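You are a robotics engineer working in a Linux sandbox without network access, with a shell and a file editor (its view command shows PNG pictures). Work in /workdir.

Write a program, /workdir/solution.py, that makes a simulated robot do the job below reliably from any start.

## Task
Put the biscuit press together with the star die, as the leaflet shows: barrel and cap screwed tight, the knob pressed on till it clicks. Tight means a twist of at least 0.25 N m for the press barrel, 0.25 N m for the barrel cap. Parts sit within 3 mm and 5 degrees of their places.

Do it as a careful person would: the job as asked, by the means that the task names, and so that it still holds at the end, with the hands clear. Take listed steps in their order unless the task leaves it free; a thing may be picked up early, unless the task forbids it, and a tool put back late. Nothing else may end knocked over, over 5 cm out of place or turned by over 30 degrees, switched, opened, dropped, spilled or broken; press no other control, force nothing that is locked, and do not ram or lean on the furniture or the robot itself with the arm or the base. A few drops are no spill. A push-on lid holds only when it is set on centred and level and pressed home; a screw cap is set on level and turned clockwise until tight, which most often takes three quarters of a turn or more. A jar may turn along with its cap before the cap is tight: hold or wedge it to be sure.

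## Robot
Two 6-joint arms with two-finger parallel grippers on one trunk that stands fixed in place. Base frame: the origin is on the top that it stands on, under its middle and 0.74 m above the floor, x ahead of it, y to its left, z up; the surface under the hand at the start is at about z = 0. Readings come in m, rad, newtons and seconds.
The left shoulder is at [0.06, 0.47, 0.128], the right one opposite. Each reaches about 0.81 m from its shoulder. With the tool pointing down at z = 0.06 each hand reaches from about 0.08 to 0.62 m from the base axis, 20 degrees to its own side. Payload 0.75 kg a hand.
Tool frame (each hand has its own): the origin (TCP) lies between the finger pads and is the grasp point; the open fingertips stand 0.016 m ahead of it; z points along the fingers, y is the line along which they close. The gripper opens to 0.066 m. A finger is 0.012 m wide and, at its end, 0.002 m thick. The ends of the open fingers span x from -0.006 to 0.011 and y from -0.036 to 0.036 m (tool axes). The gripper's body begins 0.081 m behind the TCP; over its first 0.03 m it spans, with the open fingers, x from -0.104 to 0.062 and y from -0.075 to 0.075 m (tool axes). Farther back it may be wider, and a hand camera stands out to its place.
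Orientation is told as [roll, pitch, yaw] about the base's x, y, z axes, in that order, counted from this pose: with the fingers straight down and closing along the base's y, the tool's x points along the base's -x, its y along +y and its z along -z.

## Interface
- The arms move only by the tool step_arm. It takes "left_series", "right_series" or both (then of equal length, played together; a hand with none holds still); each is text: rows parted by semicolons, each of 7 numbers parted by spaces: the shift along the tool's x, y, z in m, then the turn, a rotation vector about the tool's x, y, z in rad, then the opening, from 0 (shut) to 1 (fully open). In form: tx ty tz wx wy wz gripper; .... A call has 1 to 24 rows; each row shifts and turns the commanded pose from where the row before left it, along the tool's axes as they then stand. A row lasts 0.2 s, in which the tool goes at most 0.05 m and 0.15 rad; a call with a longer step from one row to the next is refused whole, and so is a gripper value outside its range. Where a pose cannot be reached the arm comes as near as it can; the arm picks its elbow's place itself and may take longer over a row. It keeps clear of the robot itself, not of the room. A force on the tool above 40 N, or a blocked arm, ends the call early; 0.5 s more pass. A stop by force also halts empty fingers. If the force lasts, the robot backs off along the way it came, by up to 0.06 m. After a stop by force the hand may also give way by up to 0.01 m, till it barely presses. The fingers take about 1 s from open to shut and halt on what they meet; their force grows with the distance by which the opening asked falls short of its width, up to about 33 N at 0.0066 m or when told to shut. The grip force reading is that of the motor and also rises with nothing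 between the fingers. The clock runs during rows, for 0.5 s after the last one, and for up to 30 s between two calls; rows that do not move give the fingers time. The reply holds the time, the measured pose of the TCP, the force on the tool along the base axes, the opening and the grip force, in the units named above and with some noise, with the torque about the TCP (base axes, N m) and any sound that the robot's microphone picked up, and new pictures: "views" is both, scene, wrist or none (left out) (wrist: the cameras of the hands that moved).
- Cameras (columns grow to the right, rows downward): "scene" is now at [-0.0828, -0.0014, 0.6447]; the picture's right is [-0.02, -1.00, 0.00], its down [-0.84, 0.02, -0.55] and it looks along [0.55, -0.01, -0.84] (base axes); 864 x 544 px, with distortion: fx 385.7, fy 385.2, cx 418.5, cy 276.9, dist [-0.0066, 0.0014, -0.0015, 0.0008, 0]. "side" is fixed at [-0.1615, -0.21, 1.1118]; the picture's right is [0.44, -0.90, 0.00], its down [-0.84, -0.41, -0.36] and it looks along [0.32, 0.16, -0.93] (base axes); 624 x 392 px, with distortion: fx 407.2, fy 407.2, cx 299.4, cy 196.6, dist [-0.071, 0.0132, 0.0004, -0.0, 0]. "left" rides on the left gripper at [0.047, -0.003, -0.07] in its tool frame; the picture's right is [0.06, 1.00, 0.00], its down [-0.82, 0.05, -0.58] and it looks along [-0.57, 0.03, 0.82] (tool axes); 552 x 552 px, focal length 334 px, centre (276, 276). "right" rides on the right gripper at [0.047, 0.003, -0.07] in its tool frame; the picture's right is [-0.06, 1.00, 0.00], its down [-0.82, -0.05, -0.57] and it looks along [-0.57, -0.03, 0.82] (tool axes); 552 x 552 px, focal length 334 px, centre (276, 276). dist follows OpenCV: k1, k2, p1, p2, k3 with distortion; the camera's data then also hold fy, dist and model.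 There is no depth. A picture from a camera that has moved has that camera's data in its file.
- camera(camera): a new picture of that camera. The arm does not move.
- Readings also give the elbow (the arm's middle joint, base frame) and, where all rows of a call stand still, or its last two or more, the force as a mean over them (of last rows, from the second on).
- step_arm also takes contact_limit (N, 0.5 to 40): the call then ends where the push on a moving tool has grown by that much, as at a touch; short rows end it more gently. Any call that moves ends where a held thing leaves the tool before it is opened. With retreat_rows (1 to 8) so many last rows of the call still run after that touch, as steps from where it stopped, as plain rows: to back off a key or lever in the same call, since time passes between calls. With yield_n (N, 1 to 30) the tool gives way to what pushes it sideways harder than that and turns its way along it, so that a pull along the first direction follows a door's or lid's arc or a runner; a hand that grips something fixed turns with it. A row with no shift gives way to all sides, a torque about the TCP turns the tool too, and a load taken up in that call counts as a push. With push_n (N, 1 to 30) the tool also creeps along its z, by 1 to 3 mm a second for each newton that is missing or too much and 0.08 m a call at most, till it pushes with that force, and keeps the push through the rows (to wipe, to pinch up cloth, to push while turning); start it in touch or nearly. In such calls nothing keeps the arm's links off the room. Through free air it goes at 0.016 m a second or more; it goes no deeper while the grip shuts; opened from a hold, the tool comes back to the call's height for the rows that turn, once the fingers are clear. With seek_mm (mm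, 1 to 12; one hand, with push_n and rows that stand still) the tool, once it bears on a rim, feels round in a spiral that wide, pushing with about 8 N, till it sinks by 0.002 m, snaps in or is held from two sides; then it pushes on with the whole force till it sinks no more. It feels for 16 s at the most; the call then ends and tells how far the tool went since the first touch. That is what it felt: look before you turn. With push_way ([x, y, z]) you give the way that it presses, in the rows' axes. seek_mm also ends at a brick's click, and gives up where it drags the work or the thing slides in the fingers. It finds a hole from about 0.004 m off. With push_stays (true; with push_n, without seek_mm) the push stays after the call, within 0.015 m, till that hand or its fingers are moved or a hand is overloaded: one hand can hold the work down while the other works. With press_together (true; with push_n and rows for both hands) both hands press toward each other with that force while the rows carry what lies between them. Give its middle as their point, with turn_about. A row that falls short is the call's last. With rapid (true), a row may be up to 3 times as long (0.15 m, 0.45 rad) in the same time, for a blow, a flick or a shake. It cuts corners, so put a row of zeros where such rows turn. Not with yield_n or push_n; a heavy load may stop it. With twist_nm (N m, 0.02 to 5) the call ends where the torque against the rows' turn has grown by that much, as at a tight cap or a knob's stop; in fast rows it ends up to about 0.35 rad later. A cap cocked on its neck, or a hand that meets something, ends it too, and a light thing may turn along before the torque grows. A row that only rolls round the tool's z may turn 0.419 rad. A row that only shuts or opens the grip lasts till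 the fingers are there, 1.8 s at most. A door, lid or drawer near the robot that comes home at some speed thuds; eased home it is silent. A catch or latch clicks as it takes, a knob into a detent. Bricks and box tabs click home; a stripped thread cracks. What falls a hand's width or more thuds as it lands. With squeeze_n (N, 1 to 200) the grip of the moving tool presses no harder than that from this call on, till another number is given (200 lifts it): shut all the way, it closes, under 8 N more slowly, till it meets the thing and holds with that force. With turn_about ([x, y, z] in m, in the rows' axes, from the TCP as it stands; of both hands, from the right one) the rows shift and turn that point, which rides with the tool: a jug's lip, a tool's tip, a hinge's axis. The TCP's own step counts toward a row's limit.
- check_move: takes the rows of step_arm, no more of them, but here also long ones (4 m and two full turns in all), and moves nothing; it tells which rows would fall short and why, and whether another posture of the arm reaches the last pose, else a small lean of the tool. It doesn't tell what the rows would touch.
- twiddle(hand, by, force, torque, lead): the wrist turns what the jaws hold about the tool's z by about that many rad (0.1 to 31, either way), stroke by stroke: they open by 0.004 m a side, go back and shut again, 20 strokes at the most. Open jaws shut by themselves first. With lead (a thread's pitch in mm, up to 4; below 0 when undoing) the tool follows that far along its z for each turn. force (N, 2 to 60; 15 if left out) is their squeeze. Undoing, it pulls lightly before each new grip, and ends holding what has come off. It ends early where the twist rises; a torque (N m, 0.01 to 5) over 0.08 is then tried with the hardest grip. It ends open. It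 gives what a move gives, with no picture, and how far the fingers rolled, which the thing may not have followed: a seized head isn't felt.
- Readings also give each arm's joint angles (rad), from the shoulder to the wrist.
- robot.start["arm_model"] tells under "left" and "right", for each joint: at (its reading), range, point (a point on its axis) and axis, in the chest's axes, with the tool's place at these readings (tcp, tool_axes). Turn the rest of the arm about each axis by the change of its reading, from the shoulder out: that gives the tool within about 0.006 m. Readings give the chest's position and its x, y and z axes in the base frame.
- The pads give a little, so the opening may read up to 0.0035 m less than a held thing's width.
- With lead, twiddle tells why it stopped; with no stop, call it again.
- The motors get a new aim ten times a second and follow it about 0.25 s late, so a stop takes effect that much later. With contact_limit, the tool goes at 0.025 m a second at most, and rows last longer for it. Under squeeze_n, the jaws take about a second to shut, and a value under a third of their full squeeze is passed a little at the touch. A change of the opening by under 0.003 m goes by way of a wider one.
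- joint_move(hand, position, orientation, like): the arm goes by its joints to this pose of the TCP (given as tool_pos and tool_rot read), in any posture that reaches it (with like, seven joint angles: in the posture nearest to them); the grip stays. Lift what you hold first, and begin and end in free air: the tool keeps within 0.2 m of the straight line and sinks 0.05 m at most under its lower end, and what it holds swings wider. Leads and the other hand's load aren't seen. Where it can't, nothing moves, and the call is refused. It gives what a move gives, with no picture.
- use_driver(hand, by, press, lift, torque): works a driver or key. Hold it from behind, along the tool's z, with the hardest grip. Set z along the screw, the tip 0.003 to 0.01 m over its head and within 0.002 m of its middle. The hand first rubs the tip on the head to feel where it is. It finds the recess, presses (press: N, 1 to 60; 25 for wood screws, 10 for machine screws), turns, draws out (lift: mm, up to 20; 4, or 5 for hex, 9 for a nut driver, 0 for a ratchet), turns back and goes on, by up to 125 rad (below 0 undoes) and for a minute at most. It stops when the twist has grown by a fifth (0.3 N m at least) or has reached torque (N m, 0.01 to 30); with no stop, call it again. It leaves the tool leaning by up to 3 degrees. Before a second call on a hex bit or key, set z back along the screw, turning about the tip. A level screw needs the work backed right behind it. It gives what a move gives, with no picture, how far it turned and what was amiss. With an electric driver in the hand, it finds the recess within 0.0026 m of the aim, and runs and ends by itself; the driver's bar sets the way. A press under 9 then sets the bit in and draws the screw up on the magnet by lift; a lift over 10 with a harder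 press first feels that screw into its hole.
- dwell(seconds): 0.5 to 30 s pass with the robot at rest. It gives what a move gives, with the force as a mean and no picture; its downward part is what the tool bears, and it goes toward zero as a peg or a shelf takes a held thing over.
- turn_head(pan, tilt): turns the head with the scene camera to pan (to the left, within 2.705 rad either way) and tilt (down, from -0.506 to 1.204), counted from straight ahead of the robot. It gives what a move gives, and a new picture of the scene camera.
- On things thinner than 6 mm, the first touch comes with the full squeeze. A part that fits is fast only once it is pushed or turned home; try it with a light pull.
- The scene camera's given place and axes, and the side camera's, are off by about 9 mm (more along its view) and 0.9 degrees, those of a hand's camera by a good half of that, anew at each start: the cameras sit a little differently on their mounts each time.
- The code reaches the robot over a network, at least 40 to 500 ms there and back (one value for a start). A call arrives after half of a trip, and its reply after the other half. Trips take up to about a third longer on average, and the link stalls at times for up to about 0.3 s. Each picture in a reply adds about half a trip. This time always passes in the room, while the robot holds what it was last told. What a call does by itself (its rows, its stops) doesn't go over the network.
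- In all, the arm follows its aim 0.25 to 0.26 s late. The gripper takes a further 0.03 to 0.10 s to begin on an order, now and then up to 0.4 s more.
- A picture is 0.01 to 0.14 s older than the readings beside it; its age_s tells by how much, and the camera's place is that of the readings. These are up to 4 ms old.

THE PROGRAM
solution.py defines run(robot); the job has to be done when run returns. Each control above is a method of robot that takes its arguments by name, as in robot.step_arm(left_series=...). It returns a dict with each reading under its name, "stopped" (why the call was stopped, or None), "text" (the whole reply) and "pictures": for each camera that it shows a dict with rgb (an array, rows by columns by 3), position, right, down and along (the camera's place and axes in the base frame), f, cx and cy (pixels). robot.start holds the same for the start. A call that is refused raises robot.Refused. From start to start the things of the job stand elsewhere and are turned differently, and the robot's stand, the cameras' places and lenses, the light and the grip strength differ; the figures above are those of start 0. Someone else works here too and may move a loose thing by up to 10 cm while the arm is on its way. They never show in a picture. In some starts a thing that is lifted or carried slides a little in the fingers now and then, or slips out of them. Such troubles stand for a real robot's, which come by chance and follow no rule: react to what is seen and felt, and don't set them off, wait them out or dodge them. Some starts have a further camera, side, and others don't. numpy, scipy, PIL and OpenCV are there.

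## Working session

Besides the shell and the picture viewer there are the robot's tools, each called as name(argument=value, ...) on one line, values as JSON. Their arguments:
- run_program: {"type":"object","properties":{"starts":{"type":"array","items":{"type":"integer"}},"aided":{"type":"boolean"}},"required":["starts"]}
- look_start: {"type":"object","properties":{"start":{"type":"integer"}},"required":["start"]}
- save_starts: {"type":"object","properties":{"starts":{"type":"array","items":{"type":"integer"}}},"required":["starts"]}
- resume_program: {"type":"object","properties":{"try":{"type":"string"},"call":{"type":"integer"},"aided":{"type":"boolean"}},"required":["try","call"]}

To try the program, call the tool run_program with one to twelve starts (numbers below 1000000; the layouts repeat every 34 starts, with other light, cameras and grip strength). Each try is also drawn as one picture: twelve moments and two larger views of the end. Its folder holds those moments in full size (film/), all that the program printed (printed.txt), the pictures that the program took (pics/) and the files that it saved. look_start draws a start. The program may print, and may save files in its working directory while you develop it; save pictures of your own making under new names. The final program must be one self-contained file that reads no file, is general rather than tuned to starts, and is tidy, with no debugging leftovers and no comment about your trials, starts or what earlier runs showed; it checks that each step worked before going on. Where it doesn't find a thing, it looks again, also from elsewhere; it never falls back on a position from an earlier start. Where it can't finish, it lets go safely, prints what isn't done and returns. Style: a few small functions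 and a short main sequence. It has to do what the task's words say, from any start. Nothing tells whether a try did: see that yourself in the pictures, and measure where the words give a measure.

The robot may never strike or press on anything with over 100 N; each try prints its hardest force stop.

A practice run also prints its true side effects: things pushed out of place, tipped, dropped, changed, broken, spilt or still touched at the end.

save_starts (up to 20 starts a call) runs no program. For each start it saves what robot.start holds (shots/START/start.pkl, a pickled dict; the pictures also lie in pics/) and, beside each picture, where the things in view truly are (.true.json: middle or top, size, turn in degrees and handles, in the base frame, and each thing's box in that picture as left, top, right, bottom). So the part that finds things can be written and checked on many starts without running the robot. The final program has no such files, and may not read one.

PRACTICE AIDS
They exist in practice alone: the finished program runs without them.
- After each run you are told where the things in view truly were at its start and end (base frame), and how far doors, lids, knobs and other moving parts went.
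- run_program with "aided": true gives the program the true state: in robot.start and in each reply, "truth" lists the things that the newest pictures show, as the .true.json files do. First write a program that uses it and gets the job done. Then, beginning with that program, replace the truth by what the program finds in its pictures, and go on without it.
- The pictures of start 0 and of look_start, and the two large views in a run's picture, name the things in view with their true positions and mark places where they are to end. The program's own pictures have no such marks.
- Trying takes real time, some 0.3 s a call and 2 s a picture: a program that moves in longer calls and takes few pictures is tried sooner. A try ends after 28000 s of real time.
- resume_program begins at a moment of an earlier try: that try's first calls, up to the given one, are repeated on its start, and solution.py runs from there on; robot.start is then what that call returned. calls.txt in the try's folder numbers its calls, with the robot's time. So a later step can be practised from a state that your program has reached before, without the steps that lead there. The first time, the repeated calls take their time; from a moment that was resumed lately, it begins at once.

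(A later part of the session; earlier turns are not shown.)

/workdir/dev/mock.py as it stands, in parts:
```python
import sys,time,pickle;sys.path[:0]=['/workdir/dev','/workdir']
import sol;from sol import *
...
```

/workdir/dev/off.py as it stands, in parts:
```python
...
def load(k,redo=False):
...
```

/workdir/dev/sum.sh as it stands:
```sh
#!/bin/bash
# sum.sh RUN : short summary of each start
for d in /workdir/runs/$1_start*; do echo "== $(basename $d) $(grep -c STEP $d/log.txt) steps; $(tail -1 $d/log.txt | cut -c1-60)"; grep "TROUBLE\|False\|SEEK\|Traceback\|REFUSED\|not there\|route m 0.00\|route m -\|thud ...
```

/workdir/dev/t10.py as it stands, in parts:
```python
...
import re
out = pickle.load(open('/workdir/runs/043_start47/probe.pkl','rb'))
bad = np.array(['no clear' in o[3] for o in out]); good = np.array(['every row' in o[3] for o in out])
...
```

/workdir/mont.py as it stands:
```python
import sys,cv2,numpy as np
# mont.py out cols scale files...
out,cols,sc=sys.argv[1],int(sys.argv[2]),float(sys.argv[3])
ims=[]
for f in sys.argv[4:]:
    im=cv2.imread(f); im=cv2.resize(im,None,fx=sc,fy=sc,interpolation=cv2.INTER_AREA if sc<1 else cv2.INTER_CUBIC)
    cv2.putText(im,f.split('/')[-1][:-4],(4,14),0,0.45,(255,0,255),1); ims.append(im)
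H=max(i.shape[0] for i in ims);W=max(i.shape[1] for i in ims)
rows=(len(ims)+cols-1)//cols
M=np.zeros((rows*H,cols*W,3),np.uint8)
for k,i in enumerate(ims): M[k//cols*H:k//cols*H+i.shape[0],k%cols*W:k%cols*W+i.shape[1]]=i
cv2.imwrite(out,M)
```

run_program(starts=[47,48,50,35,36,37,38,40], aided=true)

```text
start 47: the program ran to its end; ended at 1537 s after 1222 calls; force stops 0; side effects: none; picture: runs/044_start47/film.png
truly, at the start (base frame, m): die ring middle [0.299, -0.071, 0.009], turned -85.0 degrees; star die middle [0.178, -0.285, 0.019], turned 90.0 degrees; plunger middle [0.103, -0.13, 0.078], turned -176.0 degrees; finger grip middle [0.288, -0.26, 0.019], turned -90.0 degrees; stop sleeve middle [0.224, -0.418, 0.009], turned 0.0 degrees; press barrel middle [0.047, 0.142, 0.055], turned 60.0 degrees; barrel cap middle [0.245, 0.281, 0.008], turned 89.0 degrees; plunger knob middle [0.13, 0.017, 0.015], turned 152.0 degrees; barrel board middle [0.238, 0.12, 0.004], turned -90.0 degrees; press leaflet middle [0.489, -0.075, 0.133], turned -81.0 degrees; die board middle [0.238, -0.285, 0.008], turned -90.0 degrees; flower die middle [0.178, -0.21, 0.019], turned 90.0 degrees; ribbon die middle [0.178, -0.36, 0.019], turned 90.0 degrees
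truly, at the end (base frame, m): die ring middle [0.233, -0.009, 0.009], turned 61.0 degrees; star die middle [0.232, -0.009, 0.006], turned -163.0 degrees; plunger middle [0.233, -0.01, 0.086], turned 111.0 degrees; finger grip middle [0.233, -0.01, 0.107], turned -90.0 degrees; stop sleeve middle [0.224, -0.418, 0.009], turned 0.0 degrees; press barrel middle [0.233, -0.009, 0.064], turned 37.0 degrees; barrel cap middle [0.233, -0.009, 0.118], turned -137.0 degrees; plunger knob middle [0.13, 0.017, 0.015], turned 152.0 degrees; ribbon die middle [0.178, -0.36, 0.019], turned 90.0 degrees; die board middle [0.238, -0.285, 0.008], turned -90.0 degrees; flower die middle [0.178, -0.21, 0.019], turned 90.0 degrees; yellow t-shirt middle [0.2, -0.793, 0.011]
Mishap: the fingers did not get to the sleeve.
Mishap: the fingers did not get to the sleeve.
Mishap: the fingers did not get to the sleeve.
Mishap: the fingers did not get to the sleeve.
Mishap: the fingers did not get to the sleeve.
Stopped: the fingers did not get to the sleeve. Not done: put the sleeve on, press the knob on.

start 48: the program ran to its end; ended at 1446 s after 1228 calls; force stops 0; side effects: none; picture: runs/044_start48/film.png
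truly, at the start (base frame, m): die ring middle [0.239, 0.034, 0.009], turned -119.0 degrees; star die middle [0.178, -0.185, 0.019], turned 90.0 degrees; plunger middle [0.074, 0.252, 0.078], turned 113.0 degrees; finger grip middle [0.288, -0.16, 0.019], turned -90.0 degrees; stop sleeve middle [0.362, -0.272, 0.009], turned -86.0 degrees; press barrel middle [0.298, 0.357, 0.025], turned -177.0 degrees; barrel cap middle [0.143, 0.037, 0.008], turned 107.0 degrees; plunger knob middle [0.094, 0.145, 0.015], turned -146.0 degrees; press leaflet middle [0.48, 0.031, 0.133], turned -89.0 degrees; barrel board middle [0.238, 0.211, 0.004], turned -86.0 degrees; die board middle [0.238, -0.185, 0.008], turned -90.0 degrees; flower die middle [0.178, -0.11, 0.019], turned 90.0 degrees; ribbon die middle [0.178, -0.26, 0.019], turned 90.0 degrees
truly, at the end (base frame, m): die ring middle [0.246, -0.004, 0.009], turned -79.0 degrees; star die middle [0.246, -0.004, 0.006], turned 79.0 degrees; plunger middle [0.245, -0.004, 0.086], turned -159.0 degrees; finger grip middle [0.246, -0.003, 0.107], turned -92.0 degrees; stop sleeve middle [0.246, -0.004, 0.138], turned 63.0 degrees; press barrel middle [0.246, -0.004, 0.064], turned 154.0 degrees; barrel cap middle [0.246, -0.004, 0.118], turned 11.0 degrees; plunger knob middle [0.245, -0.004, 0.167], turned -42.0 degrees; ribbon die middle [0.178, -0.26, 0.019], turned 90.0 degrees; yellow t-shirt middle [0.2, -0.693, 0.011]; barrel board middle [0.238, 0.211, 0.004], turned -86.0 degrees; die board middle [0.238, -0.185, 0.008], turned -90.0 degrees
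Mishap: the fingers did not close on the sleeve.
The press is put together.

start 50: the program ran to its end; ended at 1331 s after 1133 calls; force stops 0; side effects: none; picture: runs/044_start50/film.png
truly, at the start (base frame, m): die ring middle [0.296, -0.007, 0.009], turned -173.0 degrees; star die middle [0.228, -0.185, 0.019], turned 90.0 degrees; plunger middle [0.174, 0.002, 0.078], turned 143.0 degrees; finger grip middle [0.338, -0.16, 0.019], turned -90.0 degrees; stop sleeve middle [0.364, -0.332, 0.012], turned -142.0 degrees; press barrel middle [0.44, 0.365, 0.055], turned -18.0 degrees; barrel cap middle [0.082, 0.23, 0.008], turned -56.0 degrees; plunger knob middle [0.285, 0.103, 0.017], turned -158.0 degrees; barrel board middle [0.293, 0.215, 0.004], turned -87.0 degrees; press leaflet middle [0.545, 0.036, 0.133], turned -100.0 degrees; flower die middle [0.228, -0.11, 0.019], turned 90.0 degrees; die board middle [0.288, -0.185, 0.008], turned -90.0 degrees; ribbon die middle [0.228, -0.26, 0.019], turned 90.0 degrees
truly, at the end (base frame, m): die ring middle [0.15, 0.0, 0.009], turned -161.0 degrees; star die middle [0.151, 0.0, 0.006], turned -106.0 degrees; plunger middle [0.149, 0.0, 0.086], turned 55.0 degrees; finger grip middle [0.15, -0.001, 0.107], turned -89.0 degrees; stop sleeve middle [0.149, 0.0, 0.138], turned 175.0 degrees; press barrel middle [0.15, 0.0, 0.064], turned 49.0 degrees; barrel cap middle [0.15, 0.0, 0.118], turned 34.0 degrees; plunger knob middle [0.149, 0.0, 0.167], turned -32.0 degrees; ribbon die middle [0.228, -0.26, 0.019], turned 90.0 degrees; yellow t-shirt middle [0.25, -0.693, 0.011]; barrel board middle [0.293, 0.215, 0.004], turned -87.0 degrees; die board middle [0.288, -0.185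, 0.008], turned -90.0 degrees; red t-shirt middle [0.04, -0.693, 0.011]
The press is put together.

start 35: the program ran to its end; ended at 1183 s after 1005 calls; force stops 0; side effects: none; picture: runs/044_start35/film.png
truly, at the start (base frame, m): die ring middle [0.219, -0.052, 0.009], turned 73.0 degrees; star die middle [0.278, -0.285, 0.019], turned 90.0 degrees; plunger middle [0.371, -0.011, 0.078], turned 71.0 degrees; finger grip middle [0.388, -0.26, 0.019], turned -90.0 degrees; stop sleeve middle [0.22, -0.303, 0.012], turned 30.0 degrees; press barrel middle [0.22, 0.07, 0.055], turned 141.0 degrees; barrel cap middle [0.329, 0.266, 0.008], turned 156.0 degrees; plunger knob middle [0.398, -0.112, 0.015], turned -118.0 degrees; flower die middle [0.278, -0.21, 0.019], turned 90.0 degrees; barrel board middle [0.351, 0.127, 0.004], turned -92.0 degrees; die board middle [0.338, -0.285, 0.008], turned -90.0 degrees; ribbon die middle [0.278, -0.36, 0.019], turned 90.0 degrees; press leaflet middle [0.603, -0.026, 0.133], turned -89.0 degrees
truly, at the end (base frame, m): die ring middle [0.166, 0.0, 0.009], turned 155.0 degrees; star die middle [0.166, -0.001, 0.006], turned 57.0 degrees; plunger middle [0.166, 0.0, 0.086], turned 93.0 degrees; finger grip middle [0.166, -0.001, 0.107], turned -91.0 degrees; stop sleeve middle [0.166, 0.0, 0.138], turned 158.0 degrees; press barrel middle [0.166, 0.0, 0.064], turned 80.0 degrees; barrel cap middle [0.166, 0.0, 0.118], turned -110.0 degrees; plunger knob middle [0.166, 0.0, 0.167], turned -133.0 degrees; ribbon die middle [0.278, -0.36, 0.019], turned 90.0 degrees; die board middle [0.338, -0.285, 0.008], turned -90.0 degrees; flower die middle [0.278, -0.21, 0.019], turned 90.0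 degrees; yellow t-shirt middle [0.3, -0.793, 0.011]
The press is put together.

start 36: the program ran to its end; ended at 1625 s after 1101 calls; force stops 0; side effects: none; picture: runs/044_start36/film.png
truly, at the start (base frame, m): die ring middle [0.169, -0.039, 0.009], turned -7.0 degrees; star die middle [0.178, -0.235, 0.019], turned 90.0 degrees; plunger middle [0.158, 0.049, 0.078], turned 37.0 degrees; finger grip middle [0.288, -0.21, 0.019], turned -90.0 degrees; stop sleeve middle [0.285, -0.028, 0.012], turned -82.0 degrees; press barrel middle [0.218, 0.332, 0.055], turned -121.0 degrees; barrel cap middle [0.141, 0.24, 0.014], turned 37.0 degrees; plunger knob middle [0.124, 0.147, 0.015], turned -49.0 degrees; press leaflet middle [0.467, -0.011, 0.133], turned -93.0 degrees; barrel board middle [0.238, 0.17, 0.004], turned -90.0 degrees; flower die middle [0.178, -0.16, 0.019], turned 90.0 degrees; die board middle [0.238, -0.235, 0.008], turned -90.0 degrees; ribbon die middle [0.178, -0.31, 0.019], turned 90.0 degrees
truly, at the end (base frame, m): die ring middle [0.164, 0.007, 0.009], turned 112.0 degrees; star die middle [0.165, 0.007, 0.006], turned 119.0 degrees; plunger middle [0.164, 0.007, 0.086], turned -158.0 degrees; finger grip middle [0.164, 0.008, 0.107], turned -91.0 degrees; stop sleeve middle [0.164, 0.006, 0.138], turned -83.0 degrees; press barrel middle [0.164, 0.007, 0.064], turned -159.0 degrees; barrel cap middle [0.164, 0.007, 0.118], turned 108.0 degrees; plunger knob middle [0.164, 0.007, 0.167], turned -124.0 degrees; ribbon die middle [0.178, -0.31, 0.019], turned 90.0 degrees; die board middle [0.238, -0.235, 0.008], turned -90.0 degrees; yellow t-shirt middle [0.2, -0.743, 0.011]; barrel board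 middle [0.238, 0.17, 0.004], turned -90.0 degrees; flower die middle [0.178, -0.16, 0.019], turned 90.0 degrees
The press is put together.

start 37: the program ran to its end; ended at 1437 s after 1099 calls; force stops 0; side effects: none; picture: runs/044_start37/film.png
truly, at the start (base frame, m): die ring middle [0.154, 0.015, 0.009], turned -53.0 degrees; star die middle [0.128, -0.235, 0.019], turned 90.0 degrees; plunger middle [0.122, 0.11, 0.086], turned 143.0 degrees; finger grip middle [0.238, -0.21, 0.019], turned -90.0 degrees; stop sleeve middle [0.273, -0.095, 0.012], turned -178.0 degrees; press barrel middle [-0.001, 0.125, 0.055], turned -96.0 degrees; barrel cap middle [0.267, -0.029, 0.008], turned -16.0 degrees; plunger knob middle [0.065, -0.066, 0.015], turned 162.0 degrees; press leaflet middle [0.431, 0.053, 0.133], turned -87.0 degrees; barrel board middle [0.188, 0.17, 0.004], turned -90.0 degrees; die board middle [0.188, -0.235, 0.008], turned -90.0 degrees; flower die middle [0.128, -0.16, 0.019], turned 90.0 degrees; ribbon die middle [0.128, -0.31, 0.019], turned 90.0 degrees
truly, at the end (base frame, m): die ring middle [0.159, 0.004, 0.009], turned -58.0 degrees; star die middle [0.161, 0.004, 0.006], turned -101.0 degrees; plunger middle [0.159, 0.004, 0.086], turned -173.0 degrees; finger grip middle [0.16, 0.003, 0.107], turned -89.0 degrees; stop sleeve middle [0.159, 0.004, 0.138], turned 27.0 degrees; press barrel middle [0.159, 0.004, 0.064], turned 133.0 degrees; barrel cap middle [0.159, 0.004, 0.118], turned -4.0 degrees; plunger knob middle [0.159, 0.004, 0.167], turned 162.0 degrees; ribbon die middle [0.128, -0.31, 0.019], turned 90.0 degrees; die board middle [0.188, -0.235, 0.008], turned -90.0 degrees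; yellow t-shirt middle [0.15, -0.743, 0.011]; barrel board middle [0.188, 0.17, 0.004], turned -90.0 degrees; flower die middle [0.128, -0.16, 0.019], turned 90.0 degrees
Mishap: stopped in row 1 (right hand): the held thing left the tool; the commanded pose is now the measured one.
Mishap: the knob does not sit where it should.
The press is put together.

start 38: the program ran to its end; ended at 1350 s after 1033 calls; force stops 0; side effects: none; picture: runs/044_start38/film.png
truly, at the start (base frame, m): die ring middle [0.233, -0.056, 0.009], turned 98.0 degrees; star die middle [0.228, -0.235, 0.019], turned 90.0 degrees; plunger middle [0.213, 0.02, 0.078], turned -19.0 degrees; finger grip middle [0.338, -0.21, 0.019], turned -90.0 degrees; stop sleeve middle [0.083, -0.186, 0.012], turned 54.0 degrees; press barrel middle [0.316, 0.093, 0.063], turned -60.0 degrees; barrel cap middle [0.183, 0.192, 0.015], turned -81.0 degrees; plunger knob middle [0.28, 0.308, 0.015], turned -44.0 degrees; barrel board middle [0.288, 0.17, 0.004], turned -90.0 degrees; flower die middle [0.228, -0.16, 0.019], turned 90.0 degrees; die board middle [0.288, -0.235, 0.008], turned -90.0 degrees; press leaflet middle [0.526, -0.024, 0.133], turned -87.0 degrees; ribbon die middle [0.228, -0.31, 0.019], turned 90.0 degrees
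truly, at the end (base frame, m): die ring middle [0.123, -0.021, 0.009], turned -36.0 degrees; star die middle [0.124, -0.02, 0.006], turned -179.0 degrees; plunger middle [0.123, -0.021, 0.086], turned -10.0 degrees; finger grip middle [0.124, -0.022, 0.107], turned -95.0 degrees; stop sleeve middle [0.123, -0.021, 0.138], turned 127.0 degrees; press barrel middle [0.123, -0.021, 0.064], turned -170.0 degrees; barrel cap middle [0.123, -0.021, 0.118], turned 16.0 degrees; plunger knob middle [0.123, -0.021, 0.167], turned 1.0 degrees; ribbon die middle [0.228, -0.31, 0.019], turned 90.0 degrees; die board middle [0.288, -0.235, 0.008], turned -90.0 degrees; yellow t-shirt middle [0.25, -0.743, 0.011]; flower die middle [0.228, -0.16, 0.019], turned 90.0 degrees; barrel board middle [0.288, 0.17, 0.004], turned -90.0 degrees
The press is put together.

start 40: the program ran to its end; ended at 1541 s after 1010 calls; force stops 0; side effects: none; picture: runs/044_start40/film.png
truly, at the start (base frame, m): die ring middle [0.414, 0.033, 0.009], turned -109.0 degrees; star die middle [0.278, -0.235, 0.019], turned 90.0 degrees; plunger middle [0.423, -0.057, 0.078], turned 180.0 degrees; finger grip middle [0.388, -0.21, 0.019], turned -90.0 degrees; stop sleeve middle [0.344, -0.071, 0.012], turned 104.0 degrees; press barrel middle [0.223, 0.084, 0.055], turned 74.0 degrees; barrel cap middle [0.219, 0.313, 0.008], turned 80.0 degrees; plunger knob middle [0.224, -0.081, 0.015], turned -42.0 degrees; flower die middle [0.278, -0.16, 0.019], turned 90.0 degrees; barrel board middle [0.345, 0.199, 0.004], turned -101.0 degrees; die board middle [0.338, -0.235, 0.008], turned -90.0 degrees; press leaflet middle [0.579, -0.059, 0.133], turned -92.0 degrees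; ribbon die middle [0.278, -0.31, 0.019], turned 90.0 degrees
truly, at the end (base frame, m): die ring middle [0.149, 0.012, 0.009], turned 51.0 degrees; star die middle [0.149, 0.013, 0.006], turned -49.0 degrees; plunger middle [0.15, 0.012, 0.086], turned -152.0 degrees; finger grip middle [0.149, 0.011, 0.107], turned -92.0 degrees; stop sleeve middle [0.149, 0.012, 0.138], turned 90.0 degrees; press barrel middle [0.149, 0.012, 0.064], turned -133.0 degrees; barrel cap middle [0.149, 0.012, 0.118], turned -13.0 degrees; plunger knob middle [0.15, 0.012, 0.167], turned -87.0 degrees; ribbon die middle [0.278, -0.31, 0.019], turned 90.0 degrees; die board middle [0.338, -0.235, 0.008], turned -90.0 degrees; yellow t-shirt middle [0.3, -0.743, 0.011]; barrel board middle [0.345, 0.199, 0.004], turned -101.0 degrees; flower die middle [0.278, -0.16, 0.019], turned 90.0 degrees; red t-shirt middle [0.09, -0.743, 0.011]
The press is put together.
```

```bash
cd /workdir && dev/sum.sh 044 220 20; grep -n "STEP 8" -A75 runs/044_start47/log.txt | cut -c1-230
```

```text
== 044_start35 11 steps; 1005 1183 END cpu 152
== 044_start36 11 steps; 1101 1625 END cpu 160
== 044_start37 11 steps; 1099 1436 END cpu 142
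 217  267   ** step_arm ['stopped in row 1 (right hand): the held thing left the tool; the commanded pose is now the measured one']
 217  267 !!!! TROUBLE stopped in row 1 (right hand): the held thing left the tool; the commanded pose is now the measured one ['come_over', 'hover', 'line', 'follow', 'play', 'call']
 223  274    not there: die 1
 279  341    not there: die 11
1085 1416    SITS knob False
1085 1416 !!!! TROUBLE the knob does not sit where it should ['run', 'attempt', 'mount', 'confirm']
== 044_start38 11 steps; 1033 1350 END cpu 145
 292  367     SEEK moved [ 8.6  0.4 -4.8] F [-3.1 11.5 10. ]
== 044_start40 11 steps; 1010 1541 END cpu 136
== 044_start47 10 steps; 1222 1537 END cpu 193
 899 1176 !!!! TROUBLE the fingers did not get to the sleeve ['mount', 'put_on', 'stand_up', 'move', 'fetch', 'take_hold']
 977 1262 !!!! TROUBLE the fingers did not get to the sleeve ['mount', 'put_on', 'stand_up', 'move', 'fetch', 'take_hold']
1060 1356 !!!! TROUBLE the fingers did not get to the sleeve ['mount', 'put_on', 'stand_up', 'move', 'fetch', 'take_hold']
1136 1440 !!!! TROUBLE the fingers did not get to the sleeve ['mount', 'put_on', 'stand_up', 'move', 'fetch', 'take_hold']
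1217 1531 !!!! TROUBLE the fingers did not get to the sleeve ['mount', 'put_on', 'stand_up', 'move', 'fetch', 'take_hold']
== 044_start48 11 steps; 1228 1446 END cpu 205
 907 1110 !!!! TROUBLE the fingers did not close on the sleeve ['put_on', 'stand_up', 'move', 'fetch', 'take_hold', 'clasp']
 963 1167    not there: sleeve 11
 963 1167 !!!! TROUBLE there is no room to handle the sleeve ['put_on', 'stand_up', 'plan_grasp', 'cheapest']
== 044_start50 11 steps; 1133 1331 END cpu 168
224: 870 1141 STEP 8 put the sleeve on cpu 162
225- 871 1146 checkpoint call 871
226- 876 1151   grasp sleeve right tilt 45 q [-0.4  0.1  2.6  0.6  1.1  0.8]
227- 876 1151   grasp sleeve right tilt 45 q [-0.4  0.1  2.6  0.6  1.1  0.8]
228- 884 1160     sight sleeve [ 225.8 -404.9    8.6] tilt [  0.6 -57.3] moved [-0.4  0.2  0. ] share 0.75 0.75 0.80 0.84
229- 899 1176     creep right left 10.1 miss [ -2.   -0.8 -10. ] calls 10 F [ 0.6 -1.1  2.9] q [-0.4  0.1  2.6  0.6  1.2  0.8]
230- 899 1176 !!!! TROUBLE the fingers did not get to the sleeve ['mount', 'put_on', 'stand_up', 'move', 'fetch', 'take_hold']
231- 955 1237   grasp sleeve right tilt 45 q [-0.4  0.1  2.6  0.6  1.1  0.8]
232- 955 1237   grasp sleeve right tilt 45 q [-0.4  0.1  2.6  0.6  1.1  0.8]
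233- 963 1247     sight sleeve [ 226.  -405.     8.8] tilt [  0.1 -57.3] moved [ 0.1 -0.1  0.2] share 0.75 0.75 0.77 0.82
234- 977 1262     creep right left 10.7 miss [ -3.3  -0.4 -10.2] calls 9 F [ 0.4 -1.9  2.7] q [-0.4  0.1  2.6  0.6  1.2  0.8]
235- 977 1262 !!!! TROUBLE the fingers did not get to the sleeve ['mount', 'put_on', 'stand_up', 'move', 'fetch', 'take_hold']
236-1038 1330   grasp sleeve right tilt 45 q [-0.4  0.1  2.6  0.6  1.2  0.8]
237-1038 1330   grasp sleeve right tilt 45 q [-0.4  0.1  2.6  0.6  1.2  0.8]
238-1046 1340     sight sleeve [ 225.8 -404.9    8.5] tilt [  0.1 -57.3] moved [-0.2  0.1 -0.3] share 0.72 0.72 0.77 0.78
239-1058 1354   ** step_arm ["right hand out of reach, approached as far as the arm can: row 1 (row 1: the arm would meet the robot's body; short by 0.004 m and 0.0 rad)"]
240-1059 1355   ** step_arm ["right hand out of reach, approached as far as the arm can: row 1 (row 1: the arm would meet the robot's body; short by 0.003 m and 0.0 rad)"]
241-1060 1356     creep right left 12.0 miss [ -3.7  -1.1 -11.4] calls 9 F [ 0.2 -0.9  2.5] q [-0.4  0.1  2.6  0.6  1.2  0.8]
242-1060 1356 !!!! TROUBLE the fingers did not get to the sleeve ['mount', 'put_on', 'stand_up', 'move', 'fetch', 'take_hold']
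243-1114 1415   grasp sleeve right tilt 45 q [-0.4  0.1  2.6  0.7  1.2  0.8]
244-1114 1415   grasp sleeve right tilt 45 q [-0.4  0.1  2.6  0.7  1.2  0.8]
245-1122 1425     sight sleeve [ 225.8 -404.8    9. ] tilt [  0.1 -57.3] moved [0.  0.1 0.3] share 0.76 0.76 0.78 0.77
246-1133 1438   ** step_arm ["right hand out of reach, approached as far as the arm can: row 1 (row 1: the arm would meet the robot's body; short by 0.004 m and 0.0 rad)"]
247-1136 1440   ** step_arm ["right hand out of reach, approached as far as the arm can: row 1 (row 1: the arm would meet the robot's body; short by 0.003 m and 0.0 rad)"]
248-1136 1440     creep right left 11.4 miss [ -2.7   0.2 -11.1] calls 9 F [ 0.8 -0.1  4. ] q [-0.4  0.1  2.6  0.6  1.2  0.8]
249-1136 1440 !!!! TROUBLE the fingers did not get to the sleeve ['mount', 'put_on', 'stand_up', 'move', 'fetch', 'take_hold']
250-1137 1441     ease 4.0 -> -2.1 dz 0.3
251-1195 1506   grasp sleeve right tilt 45 q [-0.4  0.1  2.6  0.7  1.2  0.8]
252-1195 1506   grasp sleeve right tilt 45 q [-0.4  0.1  2.6  0.7  1.2  0.8]
253-1203 1516     sight sleeve [ 225.9 -404.8    9.1] tilt [ -0.  -57.3] moved [ 0.1 -0.   0.1] share 0.75 0.75 0.74 0.79
254-1214 1529   ** step_arm ["right hand out of reach, approached as far as the arm can: row 1 (row 1: the arm would meet the robot's body; short by 0.003 m and 0.0 rad)"]
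255-1215 1530   ** step_arm ["right hand out of reach, approached as far as the arm can: row 1 (row 1: the arm would meet the robot's body; short by 0.004 m and 0.0 rad)"]
256-1216 1530   ** step_arm ["right hand out of reach, approached as far as the arm can: row 1 (row 1: the arm would meet the robot's body; short by 0.003 m and 0.0 rad)"]
257-1217 1531   ** step_arm ["right hand out of reach, approached as far as the arm can: row 1 (row 1: the arm would meet the robot's body; short by 0.003 m and 0.0 rad)"]
258-1217 1531     creep right left 12.1 miss [ -3.4  -0.9 -11.7] calls 9 F [0.  0.2 3.3] q [-0.4  0.1  2.6  0.6  1.2  0.8]
259-1217 1531 !!!! TROUBLE the fingers did not get to the sleeve ['mount', 'put_on', 'stand_up', 'move', 'fetch', 'take_hold']
260-1218 1532     ease 3.3 -> 0.7 dz -0.2
261-1222 1537 END cpu 193
```

View /workdir/runs/044_start47/film.png

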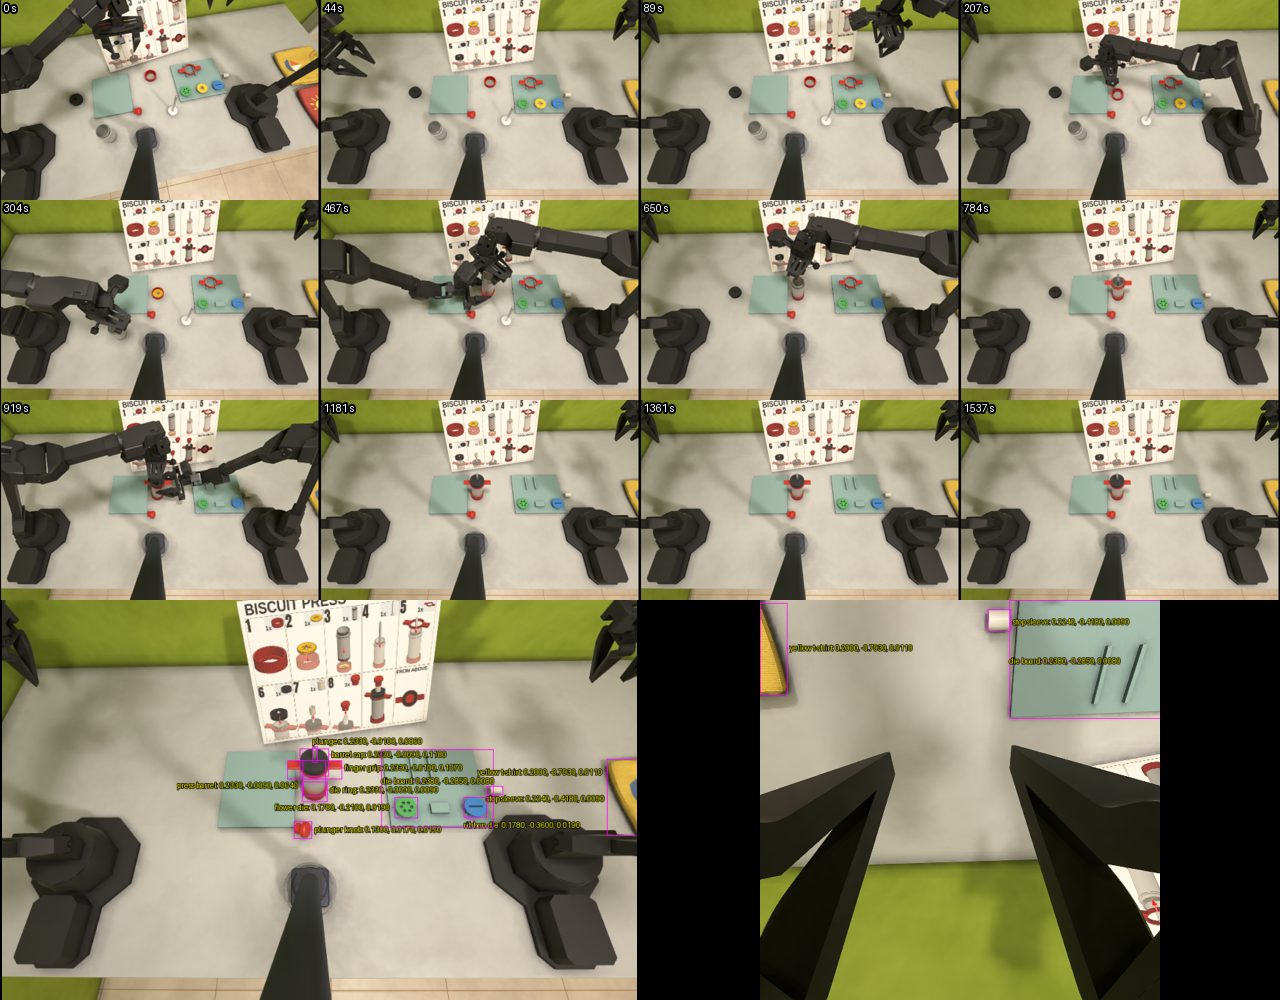

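```bash
cd /workdir && ls runs/043_start47; cat runs/043_start47/printed.txt | cut -c1-220 | head -70; cat dev/p9.py | head -50
```

```text
calls.txt
film
film.png
pics
printed.txt
probe.pkl
solution.py

def run(robot):
    b = Bench(robot); rng = np.random.default_rng(1); out = []
    for a in b.arms: a.swing(a.home)
    arm = b.arms[1]
    room = Room(arm, [FLOOR] + [solid(p) for p in TRUNK], 0.04)
    arm.grip(0.04)
    while len(out) < 700:
        own = len(out) < 400
        p = (SHOULDER['right'] * [1, 1, 0] if own else np.zeros(3)) + heading(np.array(rng.uniform(-.8, 2) if own else rng.uniform(-2, .8))) * rng.uniform(.07, .24) + Z * (rng.uniform(.01, .05) if own or rng.random() < .5 else rng.uniform(.05, .25))
        T = pose(tool_rotation(rng.uniform(0, 2 * np.pi), rng.uniform(-60, 60) * DEG), p)
        q = room.posture(T)
        if q is None: continue
        g = room.gaps(q)
        if g[0] < 0 or not -.005 < g[1:].min() < .05: continue
        # via a point above
        S0 = tool_pose('right', arm.joints); rows = []
        step = inverse(S0) @ T
        s = ' '.join('%.5f' % x for x in [*step[:3, 3], *turn_vector(step[:3, :3]), .6])
        try: t = robot.check_move(right_series=s)['text']
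        except robot.Refused as e: t = 'REFUSED ' + str(e)
        out.append((T, q, g, t))
    pickle.dump(out, open('probe.pkl', 'wb'))
```

```bash
cd /workdir && grep -n "STEP 8" -A70 runs/044_start48/log.txt | cut -c1-200; grep -n "STEP 9" -A50 runs/044_start37/log.txt | cut -c1-200
```

```text
227: 876 1076 STEP 8 put the sleeve on cpu 156
228- 877 1078 checkpoint call 877
229- 881 1082   grasp sleeve right tilt -45 q [ 0.9  0.1  2.5  1.5 -0.6 -0.7]
230- 881 1082   grasp sleeve right tilt -45 q [ 0.9  0.1  2.5  1.5 -0.6 -0.7]
231- 889 1093     sight sleeve [ 374.  -269.4    9.4] tilt [-57.2  -3.5] moved [0.  1.3 0.2] share 0.82 
232- 905 1108     creep right left 0.9 miss [ 0.4 -0.1 -0.9] calls 11 F [-7.6 -2.5 12.2] q [ 0.9  0.1  2.5 -1.7  0.6  2.4]
233- 906 1109     ease 12.2 -> 0.8 dz 0.0
234- 907 1110     grip right w 0.0 gf 23.3 moved [-0.4  0.1  0. ] F [ 2.9  4.  -1.1]
235- 907 1110 !!!! TROUBLE the fingers did not close on the sleeve ['put_on', 'stand_up', 'move', 'fetch', 'take_hold', 'clasp']
236- 908 1111     grip right w 13.3 gf 0.1 moved [ 0.9 -2.3  0. ] F [-0.9 -2.8  1.1]
237- 963 1167    not there: sleeve 11
238- 963 1167    search sleeve [ 389.5 -342.8    8.7] tilt [56.4 10.1]
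239- 963 1167 !!!! TROUBLE there is no room to handle the sleeve ['put_on', 'stand_up', 'plan_grasp', 'cheapest']
240- 963 1167   grasp sleeve right tilt -85 q [ 0.4  0.2  2.1 -0.   0.8  0.2]
241- 971 1183     sight sleeve [ 412.4 -339.1   10. ] tilt [-57.1  -3. ] moved [-0.9  0.9  0.5] share 0.81 0.51 0.62 0.81
242- 987 1199     creep right left 0.2 miss [ 0.2  0.1 -0.2] calls 11 F [ 0.3 -1.2  4. ] q [ 0.4  0.2  2.1 -0.1  0.7  0.4]
243- 988 1200     grip right w 17.8 gf 30.1 moved [ 0.2 -0.2 -0.2] F [ 1.6 -1.5  5. ]
244- 991 1203     measure sleeve [ 407.3 -340.9   46.2] tilt [-57.2  -2.8] moved [0.1 0.5 0.2] share 0.73 0.73 0.83 0.83
245- 997 1209     measure sleeve [ 349.8 -333.8   33.7] tilt [-51.8 -24.5] moved [ 0.2  0.2 -0.5] share 0.85 
246-1003 1215     measure sleeve [ 351.1 -336.    34.5] tilt [-52.  -24.1] moved [-0.  -0.  -0.1] share 0.87 
247-1012 1222     creep right left 0.0 miss [-0.5  0.1 -0. ] calls 9 F [0.5 0.4 7.4] q [ 0.4  0.   2.3 -0.   0.6  0. ]
248-1013 1223     ease 7.4 -> 2.5 dz 0.0
249-1014 1224     grip right w 31.6 gf 0.1 moved [-1.7 -0.8 -0.1] F [-0.3  0.1 -0.2]
250-1021 1230     sight sleeve [ 351.  -335.3    9. ] tilt [-52.1 -23.9] moved [-0.3 -0.3  0.4] share 0.77 0.77 0.80 0.84
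251-1022 1233   grasp sleeve right tilt 55 q [ 0.7 -0.1  2.7  1.5 -0.3  1.7]
252-1030 1243     sight sleeve [ 351.6 -336.8    9.1] tilt [-52.2 -23.7] moved [ 0.5 -1.5 -0.1] share 0.84 
253-1045 1257     creep right left 3.3 miss [ 0.2 -0.9 -3.2] calls 10 F [-5.2  0.2  7.8] q [ 0.7 -0.1  2.7 -1.6  0.4 -1.4]
254-1046 1258     grip right w 18.7 gf 30.1 moved [-0.5 -0.  -1. ] F [-0.9  2.   4.9]
255-1049 1261     measure sleeve [ 342.1 -331.1   45.5] tilt [-52.3 -23.4] moved [ 0.1 -0.4 -0.9] share 0.72 0.72 0.77 0.74
256-1058 1272     measure sleeve [ 339.  -339.2   24.1] tilt [0.7 0. ] moved [-0.6  0.9 -0.2] share 0.78 
257-1068 1280     creep right left 1.7 miss [-0.7 -0.3 -1.7] calls 10 F [-5.  -1.7  8.4] q [-0.1  0.5  2.   0.8  1.4 -2.5]
258-1070 1282     ease 8.4 -> 0.7 dz 0.1
259-1071 1282     grip right w 31.7 gf 0.1 moved [-0.1 -0.3 -0.1] F [-0.7  0.2  0.1]
260-1079 1290     sight sleeve [ 341.4 -340.     0.4] tilt [ 0.9 -0.6] moved [ 0.3 -0.4  0.1] share 0.75 0.75 0.77 0.77
261-1081 1295   grasp sleeve right tilt -15 q [ 0.6  0.2  2.1 -0.3  1.  -1. ]
262-1089 1306     sight sleeve [ 341.8 -339.9    0.5] tilt [ 0.  -0.1] moved [0.2 0.3 0.1] share 0.93 
263-1105 1320     creep right left 0.1 miss [-0.3 -0.1 -0.1] calls 11 F [-0.4  2.   4.4] q [ 0.6  0.2  2.2 -0.3  1.  -1. ]
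264-1106 1321     grip right w 18.6 gf 29.9 moved [-0.5 -0.6 -1. ] F [-2.3 -0.9  3.9]
265-1109 1324     measure sleeve [ 336.7 -343.3   39.3] tilt [1.5 0.2] moved [-1.1 -0.1 -1. ] share 0.81 
266-1115 1331     measure sleeve [305.2  -5.5 193.9] tilt [0.5 1. ] moved [ 0.  -0.1  0.1] share 0.80 
267-1118 1334     measure sleeve [245.8 -33.3 183.1] tilt [1.4 2. ] moved [0.  0.1 0.2] share 0.88 
268-1118 1334     sight plunger [244.2  -4.   12. ] tilt [0.7 0.2] moved [1.3 0.3 3.3] share 0.86 0.72 0.72 0.86
269-1125 1342     measure sleeve [245.7  -2.6 176.3] tilt [0.1 0.1] moved [-0.   0.1 -0. ] share 0.84 
270-1135 1350     creep right left -0.9 miss [-0.4 -0.4  0.9] calls 10 F [1.6 2.3 3.1] q [1.1 0.4 1.2 0.2 1.4 2.2]
271-1135 1350     ERR sleeve [-0.5 -0.8 -3.2] tool [-1.3 -0.8  3. ] abs [-0.3  0.4  0.3] [0.2 1.2 3.5]
272-1146 1359     creep right left 1.0 miss [-0.3 -1.  -1. ] calls 11 F [ 2.   3.4 12. ] q [1.1 0.4 1.3 0.2 1.3 2.2]
273-1147 1359     ease 12.0 -> 0.6 dz -0.1
274-1148 1361     grip right w 32.8 gf 0.1 moved [-0.4 -0.1  0.1] F [-2.2 -3.7 -2.7]
275-1158 1371     sight cap [244.2  -3.5 109.7] tilt [-0.4  0.1] moved [ 0.4  0.5 -0.3] share 0.83 
276-1158 1371     sight sleeve [244.5  -3.3 125.9] tilt [-0.1 -0.3] moved [0.3 0.1 0.3] share 0.88 
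277-1158 1371    SITS sleeve True
278-1158 1371 STEP 9 press the knob on cpu 193
279-1159 1373 checkpoint call 1159
280-1163 1377   grasp knob left tilt 15 q [-1.3  0.2  2.1 -0.3  0.9  1.9]
281-1171 1391     sight knob [ 92.3 144.8  -0.2] tilt [-0.2  0.2] moved [ 0.4 -0.2  0.2] share 0.91 
282-1188 1407     creep left left -1.6 miss [0.1 0.4 1.6] calls 12 F [-0.2 -1.9  3.2] q [-1.3  0.2  2.1 -0.3  0.9  1.9]
283-1189 1408     grip left w 32.0 gf 30.1 moved [-0.   0.3 -0.5] F [-0.5  0.2  4.4]
284-1192 1410     measure knob [ 91.7 150.3  39. ] tilt [ 1.2 -1.5] moved [ 0.9 -0.   0.8] share 0.89 
285-1196 1415     measure knob [184.5 -31.3 197. ] tilt [ 0.3 -0.8] moved [-0.1  0.2 -0.1] share 0.85 
286-1199 1418     measure knob [242.7 -32.8 196.6] tilt [ 0.5 -0.9] moved [ 0. -0. -0.] share 0.87 
287-1199 1418     sight plunger [248.1  -5.7  10.2] tilt [-1.7  0.7] moved [ 0.7 -1.4 -1.8] share 0.90 0.72 0.85 0.90
288-1205 1425     measure knob [244.2  -3.4 186.5] tilt [-0.2  0.2] moved [ 0.1 -0.  -0. ] share 0.87 
289-1215 1433     creep left left -2.4 miss [ 0.  -0.5  2.4] calls 10 F [ 1.2 -3.9  4.1] q [-1.2  0.4  1.2  0.   1.3  0. ]
290-1215 1433     ERR knob [-1.7  2.4 -1.7] tool [ 3.1 -0.7  1. ] abs [-1.9  1.7  0. ] [-0.2 -0.7  1.7]
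291-1217 1435   ** step_arm ['heard: snap']
292-1217 1435     creep left left 0.4 miss [-0.5  0.7 -0.4] calls 2 F [ 2.7 -5.1  5.2] q [-1.2  0.4  1.2  0.   1.3  0. ]
293-1218 1436     ease 5.2 -> 0.6 dz -0.1
294-1219 1436     grip left w 46.4 gf 0.0 moved [ 0.6  0.5 -0. ] F [-0.5  3.4 -0.4]
295-1226 1443     sight cap [245.   -3.7 110.2] tilt [-0.4  0.1] moved [ 0.9 -0.2  0.5] share 0.88 
296-1226 1443     sight knob [243.8  -3.3 152.4] tilt [ 0.4 -0.1] moved [-1.2  0.4 -0.8] share 0.89 
297-1226 1443    SITS knob True
246:1012 1332 STEP 9 press the knob on cpu 130
247-1013 1334 checkpoint call 1013
248-1018 1340   grasp knob right tilt 15 q [ 1.6  0.2  2.  -0.   0.7  0.2]
249-1027 1354     sight knob [ 68.  -67.7   0.5] tilt [ 0.2 -0.1] moved [-0.5 -0.6  0.9] share 0.95 
250-1043 1370     creep right left 0.2 miss [-0.1  0.4 -0.2] calls 11 F [0.1 1.1 4.3] q [ 1.6  0.2  2.1 -0.   0.7  0.2]
251-1044 1371     grip right w 32.1 gf 30.3 moved [-0.   0.2 -0.5] F [-1.1  0.   8.7]
252-1047 1374     measure knob [ 68.5 -74.3  33.5] tilt [-0.   1.6] moved [-0.2  0.1 -0.2] share 0.87 
253-1052 1380     measure knob [105.9  -0.4 196.5] tilt [-13.2   2.5] moved [ 1.2 -0.2  0.4] share 0.88 0.33 0.49 0.88
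254-1055 1384     measure knob [165.9  30.1 196.2] tilt [-13.2   2.7] moved [-0. -0. -0.] share 0.88 
255-1055 1384     sight plunger [162.4   2.7   9.3] tilt [-0.3 -0. ] moved [ 0.   0.3 -0.1] share 0.84 
256-1061 1392     measure knob [161.6   2.6 181.6] tilt [ 0.2 -0.1] moved [ 0.  0. -0.] share 0.87 
257-1069 1400     creep right left 0.1 miss [ 0.1  0.  -0.1] calls 8 F [0.1 2.  3.4] q [ 1.2  0.3  1.4  0.3  1.3 -0.2]
258-1069 1400     ERR knob [-0.4 -2.   0.4] tool [ 1.9  0.2 -0.8] abs [ 2.6 -2.4  1.1] [ 3.1 -0.4  0.8]
259-1073 1403   ** step_arm ['heard: snap']
260-1074 1404     creep right left 0.5 miss [-0.5 -0.9 -0.5] calls 5 F [ 3.1  4.6 10.2] q [ 1.2  0.3  1.4  0.3  1.3 -0.2]
261-1075 1405     ease 10.2 -> -1.4 dz -0.1
262-1076 1406     grip right w 45.7 gf 0.0 moved [-0.3 -1.2  0.3] F [-2.8 -7.3 -1. ]
263-1085 1416     sight cap [162.5   2.7 110. ] tilt [-0.1 -0. ] moved [ 0.2  0.4 -0. ] share 0.85 
264-1085 1416     sight knob [163.5   4.2 152.2] tilt [-7.1 -4.2] moved [-0.8  0.4 -0.9] share 0.92 0.76 0.76 0.92
265-1085 1416    SITS knob False
266-1085 1416 !!!! TROUBLE the knob does not sit where it should ['run', 'attempt', 'mount', 'confirm']
267-1096 1430     sight cap [162.1   3.  110.1] tilt [-0.1 -0. ] moved [-0.4  0.2  0.1] share 0.88 
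268-1096 1430     sight knob [161.1   3.4 152.1] tilt [ 0.1 -0.2] moved [ 0.9  1.4 -0.9] share 0.91 0.57 0.71 0.91
269-1096 1430    SITS knob True
270-1099 1436 END cpu 142
```

```bash
cd /workdir && export OMP_NUM_THREADS=1 && cat > dev/t12.py <<'EOF'
import sys,pickle;sys.path[:0]=['/workdir/dev']
from sol import *
import collections,re
out=pickle.load(open('/workdir/runs/043_start47/probe.pkl','rb'))
print(collections.Counter(re.sub(r'[-\d.]+','#',t)[:260] for T,q,g,t in out).most_common(12))
EOF
python3 dev/t12.py; grep -n "sleeve" runs/042_start48/log.txt | head -12 | cut -c1-200; grep -n "TROUBLE\|search\|not there" runs/042_start48/log.txt | cut -c1-170
```

```text
[('every row is in reach', 481), ('right hand would fall short: row # (row #: joint # at its end (# is at the shoulder); short by # m and # rad; another posture of the arm reaches the last pose)', 91), ("right hand would fall short: row # (row #: the arm would meet the robot's body; short by # m and # rad; no clear posture reaches the last pose from here; it does with the tool turned by [#, #, #] rad about the base axes)", 69), ("right hand would fall short: row # (row #: the arm would meet the robot's body; short by # m and # rad; no clear posture reaches the last pose from here)", 34), ("right hand would fall short: row # (row #: the arm would meet the robot's body; short by # m and # rad; another posture of the arm reaches the last pose)", 21), ('right hand would fall short: row # (row #: joint # at its end (# is at the shoulder); short by # m and # rad; no clear posture reaches the last pose from here)', 2), ('right hand would fall short: row # (row #: joint # at its end (# is at the shoulder); short by # m and # rad; no clear posture reaches the last pose from here; it does with the tool turned by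 [#, #, #] rad about the base axes)', 2)]
14: 107  106    search sleeve [ 373.9 -271.6    9.6] tilt [-57.2  -2.9]
254:1089 1318 STEP 8 put the sleeve on cpu 160
256:1094 1324   grasp sleeve right tilt -45 q [ 0.9  0.1  2.5  1.4 -0.6 -0.7]
257:1094 1324   grasp sleeve right tilt -45 q [ 0.9  0.1  2.5  1.4 -0.6 -0.7]
258:1102 1334     sight sleeve [ 374.7 -270.2    9.6] tilt [-57.2  -3.7] moved [0.8 1.2 0. ] share 0.76 
261:1122 1352     measure sleeve [ 371.1 -273.7   45.8] tilt [-57.2  -3.5] moved [0.5 0.2 0.7] share 0.72 0.72 0.75
262:1132 1364     measure sleeve [ 339.3 -340.4   24.4] tilt [ 0.4 -0.3] moved [-0.2  0.1 -0.1] share 0.77 
266:1150 1380     sight sleeve [ 340.3 -339.7    0.3] tilt [ 0.1 -0.2] moved [-0.1 -0.6  0.5] share 0.92 
267:1152 1383   grasp sleeve right tilt -15 q [ 0.6  0.2  2.1 -0.3  1.  -0.9]
268:1160 1394     sight sleeve [ 339.6 -339.7    0.2] tilt [-0.2 -0.1] moved [-0.8  0.  -0.1] share 0.94 
271:1181 1412     measure sleeve [ 334.1 -342.6   39.2] tilt [1.4 0. ] moved [-0.5  0.1 -0.5] share 0.72 0.72 0.76
272:1186 1420     measure sleeve [309.9  -8.4 191. ] tilt [0.9 1.2] moved [-0.  -0.2  0.2] share 0.71 0.71 0.74
5: 107  106    search die [ 177.3 -185.4   16.8] tilt [-0.5  0.6]
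6: 107  106    search flower die [ 176.9 -110.6   16.2] tilt [-0.5  0.3]
7: 107  106    search ribbon die [ 177.6 -260.4   16.6] tilt [-0.8 -0.8]
8: 107  106    search grip [ 287.2 -160.1   16.4] tilt [ 0.1 -0.2]
9: 107  106    search cap [141.1  35.4  -0.3] tilt [ 0.  -0.3]
10: 107  106    search barrel [293.3 301.7  23.7] tilt [ 3.1 57.2]
11: 107  106    search plunger [ 72.  250.7   1.5] tilt [0.5 0.2]
12: 107  106    search ring [238.3  33.3  -0.5] tilt [0.  0.4]
13: 107  106    search knob [ 92.1 144.4  -0.3] tilt [0.6 1.2]
14: 107  106    search sleeve [ 373.9 -271.6    9.6] tilt [-57.2  -2.9]
19: 117  149 !!!! TROUBLE the ring is not where it was expected ['attempt', 'place_ring', 'move', 'fetch', 'take_hold', 'sight']
20: 120  154    not there: ring 1
21: 169  204    not there: ring 11
22: 169  204    search ring [308.  -30.7  -0.5] tilt [ 0.  -0.2]
70: 357  417 !!!! TROUBLE the barrel is not where it was expected ['mount', 'confirm', 'sits', 'sight']
71: 360  421    not there: barrel 1
72: 413  476    not there: barrel 11
73: 413  476    search barrel [185.4  18.7  23.7] tilt [25.  51.5]
95: 482  578    not there: cap 1
96: 535  632    not there: cap 11
97: 535  632    search cap [137.1  37.4   0.4] tilt [-0.5 -0. ]
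301:1293 1528 !!!! TROUBLE the knob is not seen in the hand ['attempt', 'mount', 'put_on', 'enter', 'poise', 'measure_load']
303:1301 1537 !!!! TROUBLE the knob is not seen in the hand ['get_ready', 'free_hands', 'put_aside', 'set_down', 'poise', 'measure_load']
308:1323 1558    not there: knob 1
309:1376 1613    not there: knob 11
310:1376 1613    search knob [ 88.5 195.8  -0.6] tilt [ 1.3 -0. ]
```

```bash
cd /workdir && ls runs/044_start47/ | grep -i sleeve | head; ls runs/044_start48/ | grep -i sleeve | head -4; python3 mont.py v/a.png 1 0.9 $(ls runs/044_start47/o0884_sleeve*.jpg) $(ls runs/044_start48/o0889_sleeve*.jpg)
```

```text
o0884_sleeve_sigh.jpg
o0963_sleeve_sigh.jpg
o1046_sleeve_sigh.jpg
o1122_sleeve_sigh.jpg
o1203_sleeve_sigh.jpg
o0889_sleeve_sigh.jpg
o0971_sleeve_sigh.jpg
o0991_sleeve_meas.jpg
o0997_sleeve_meas.jpg
```

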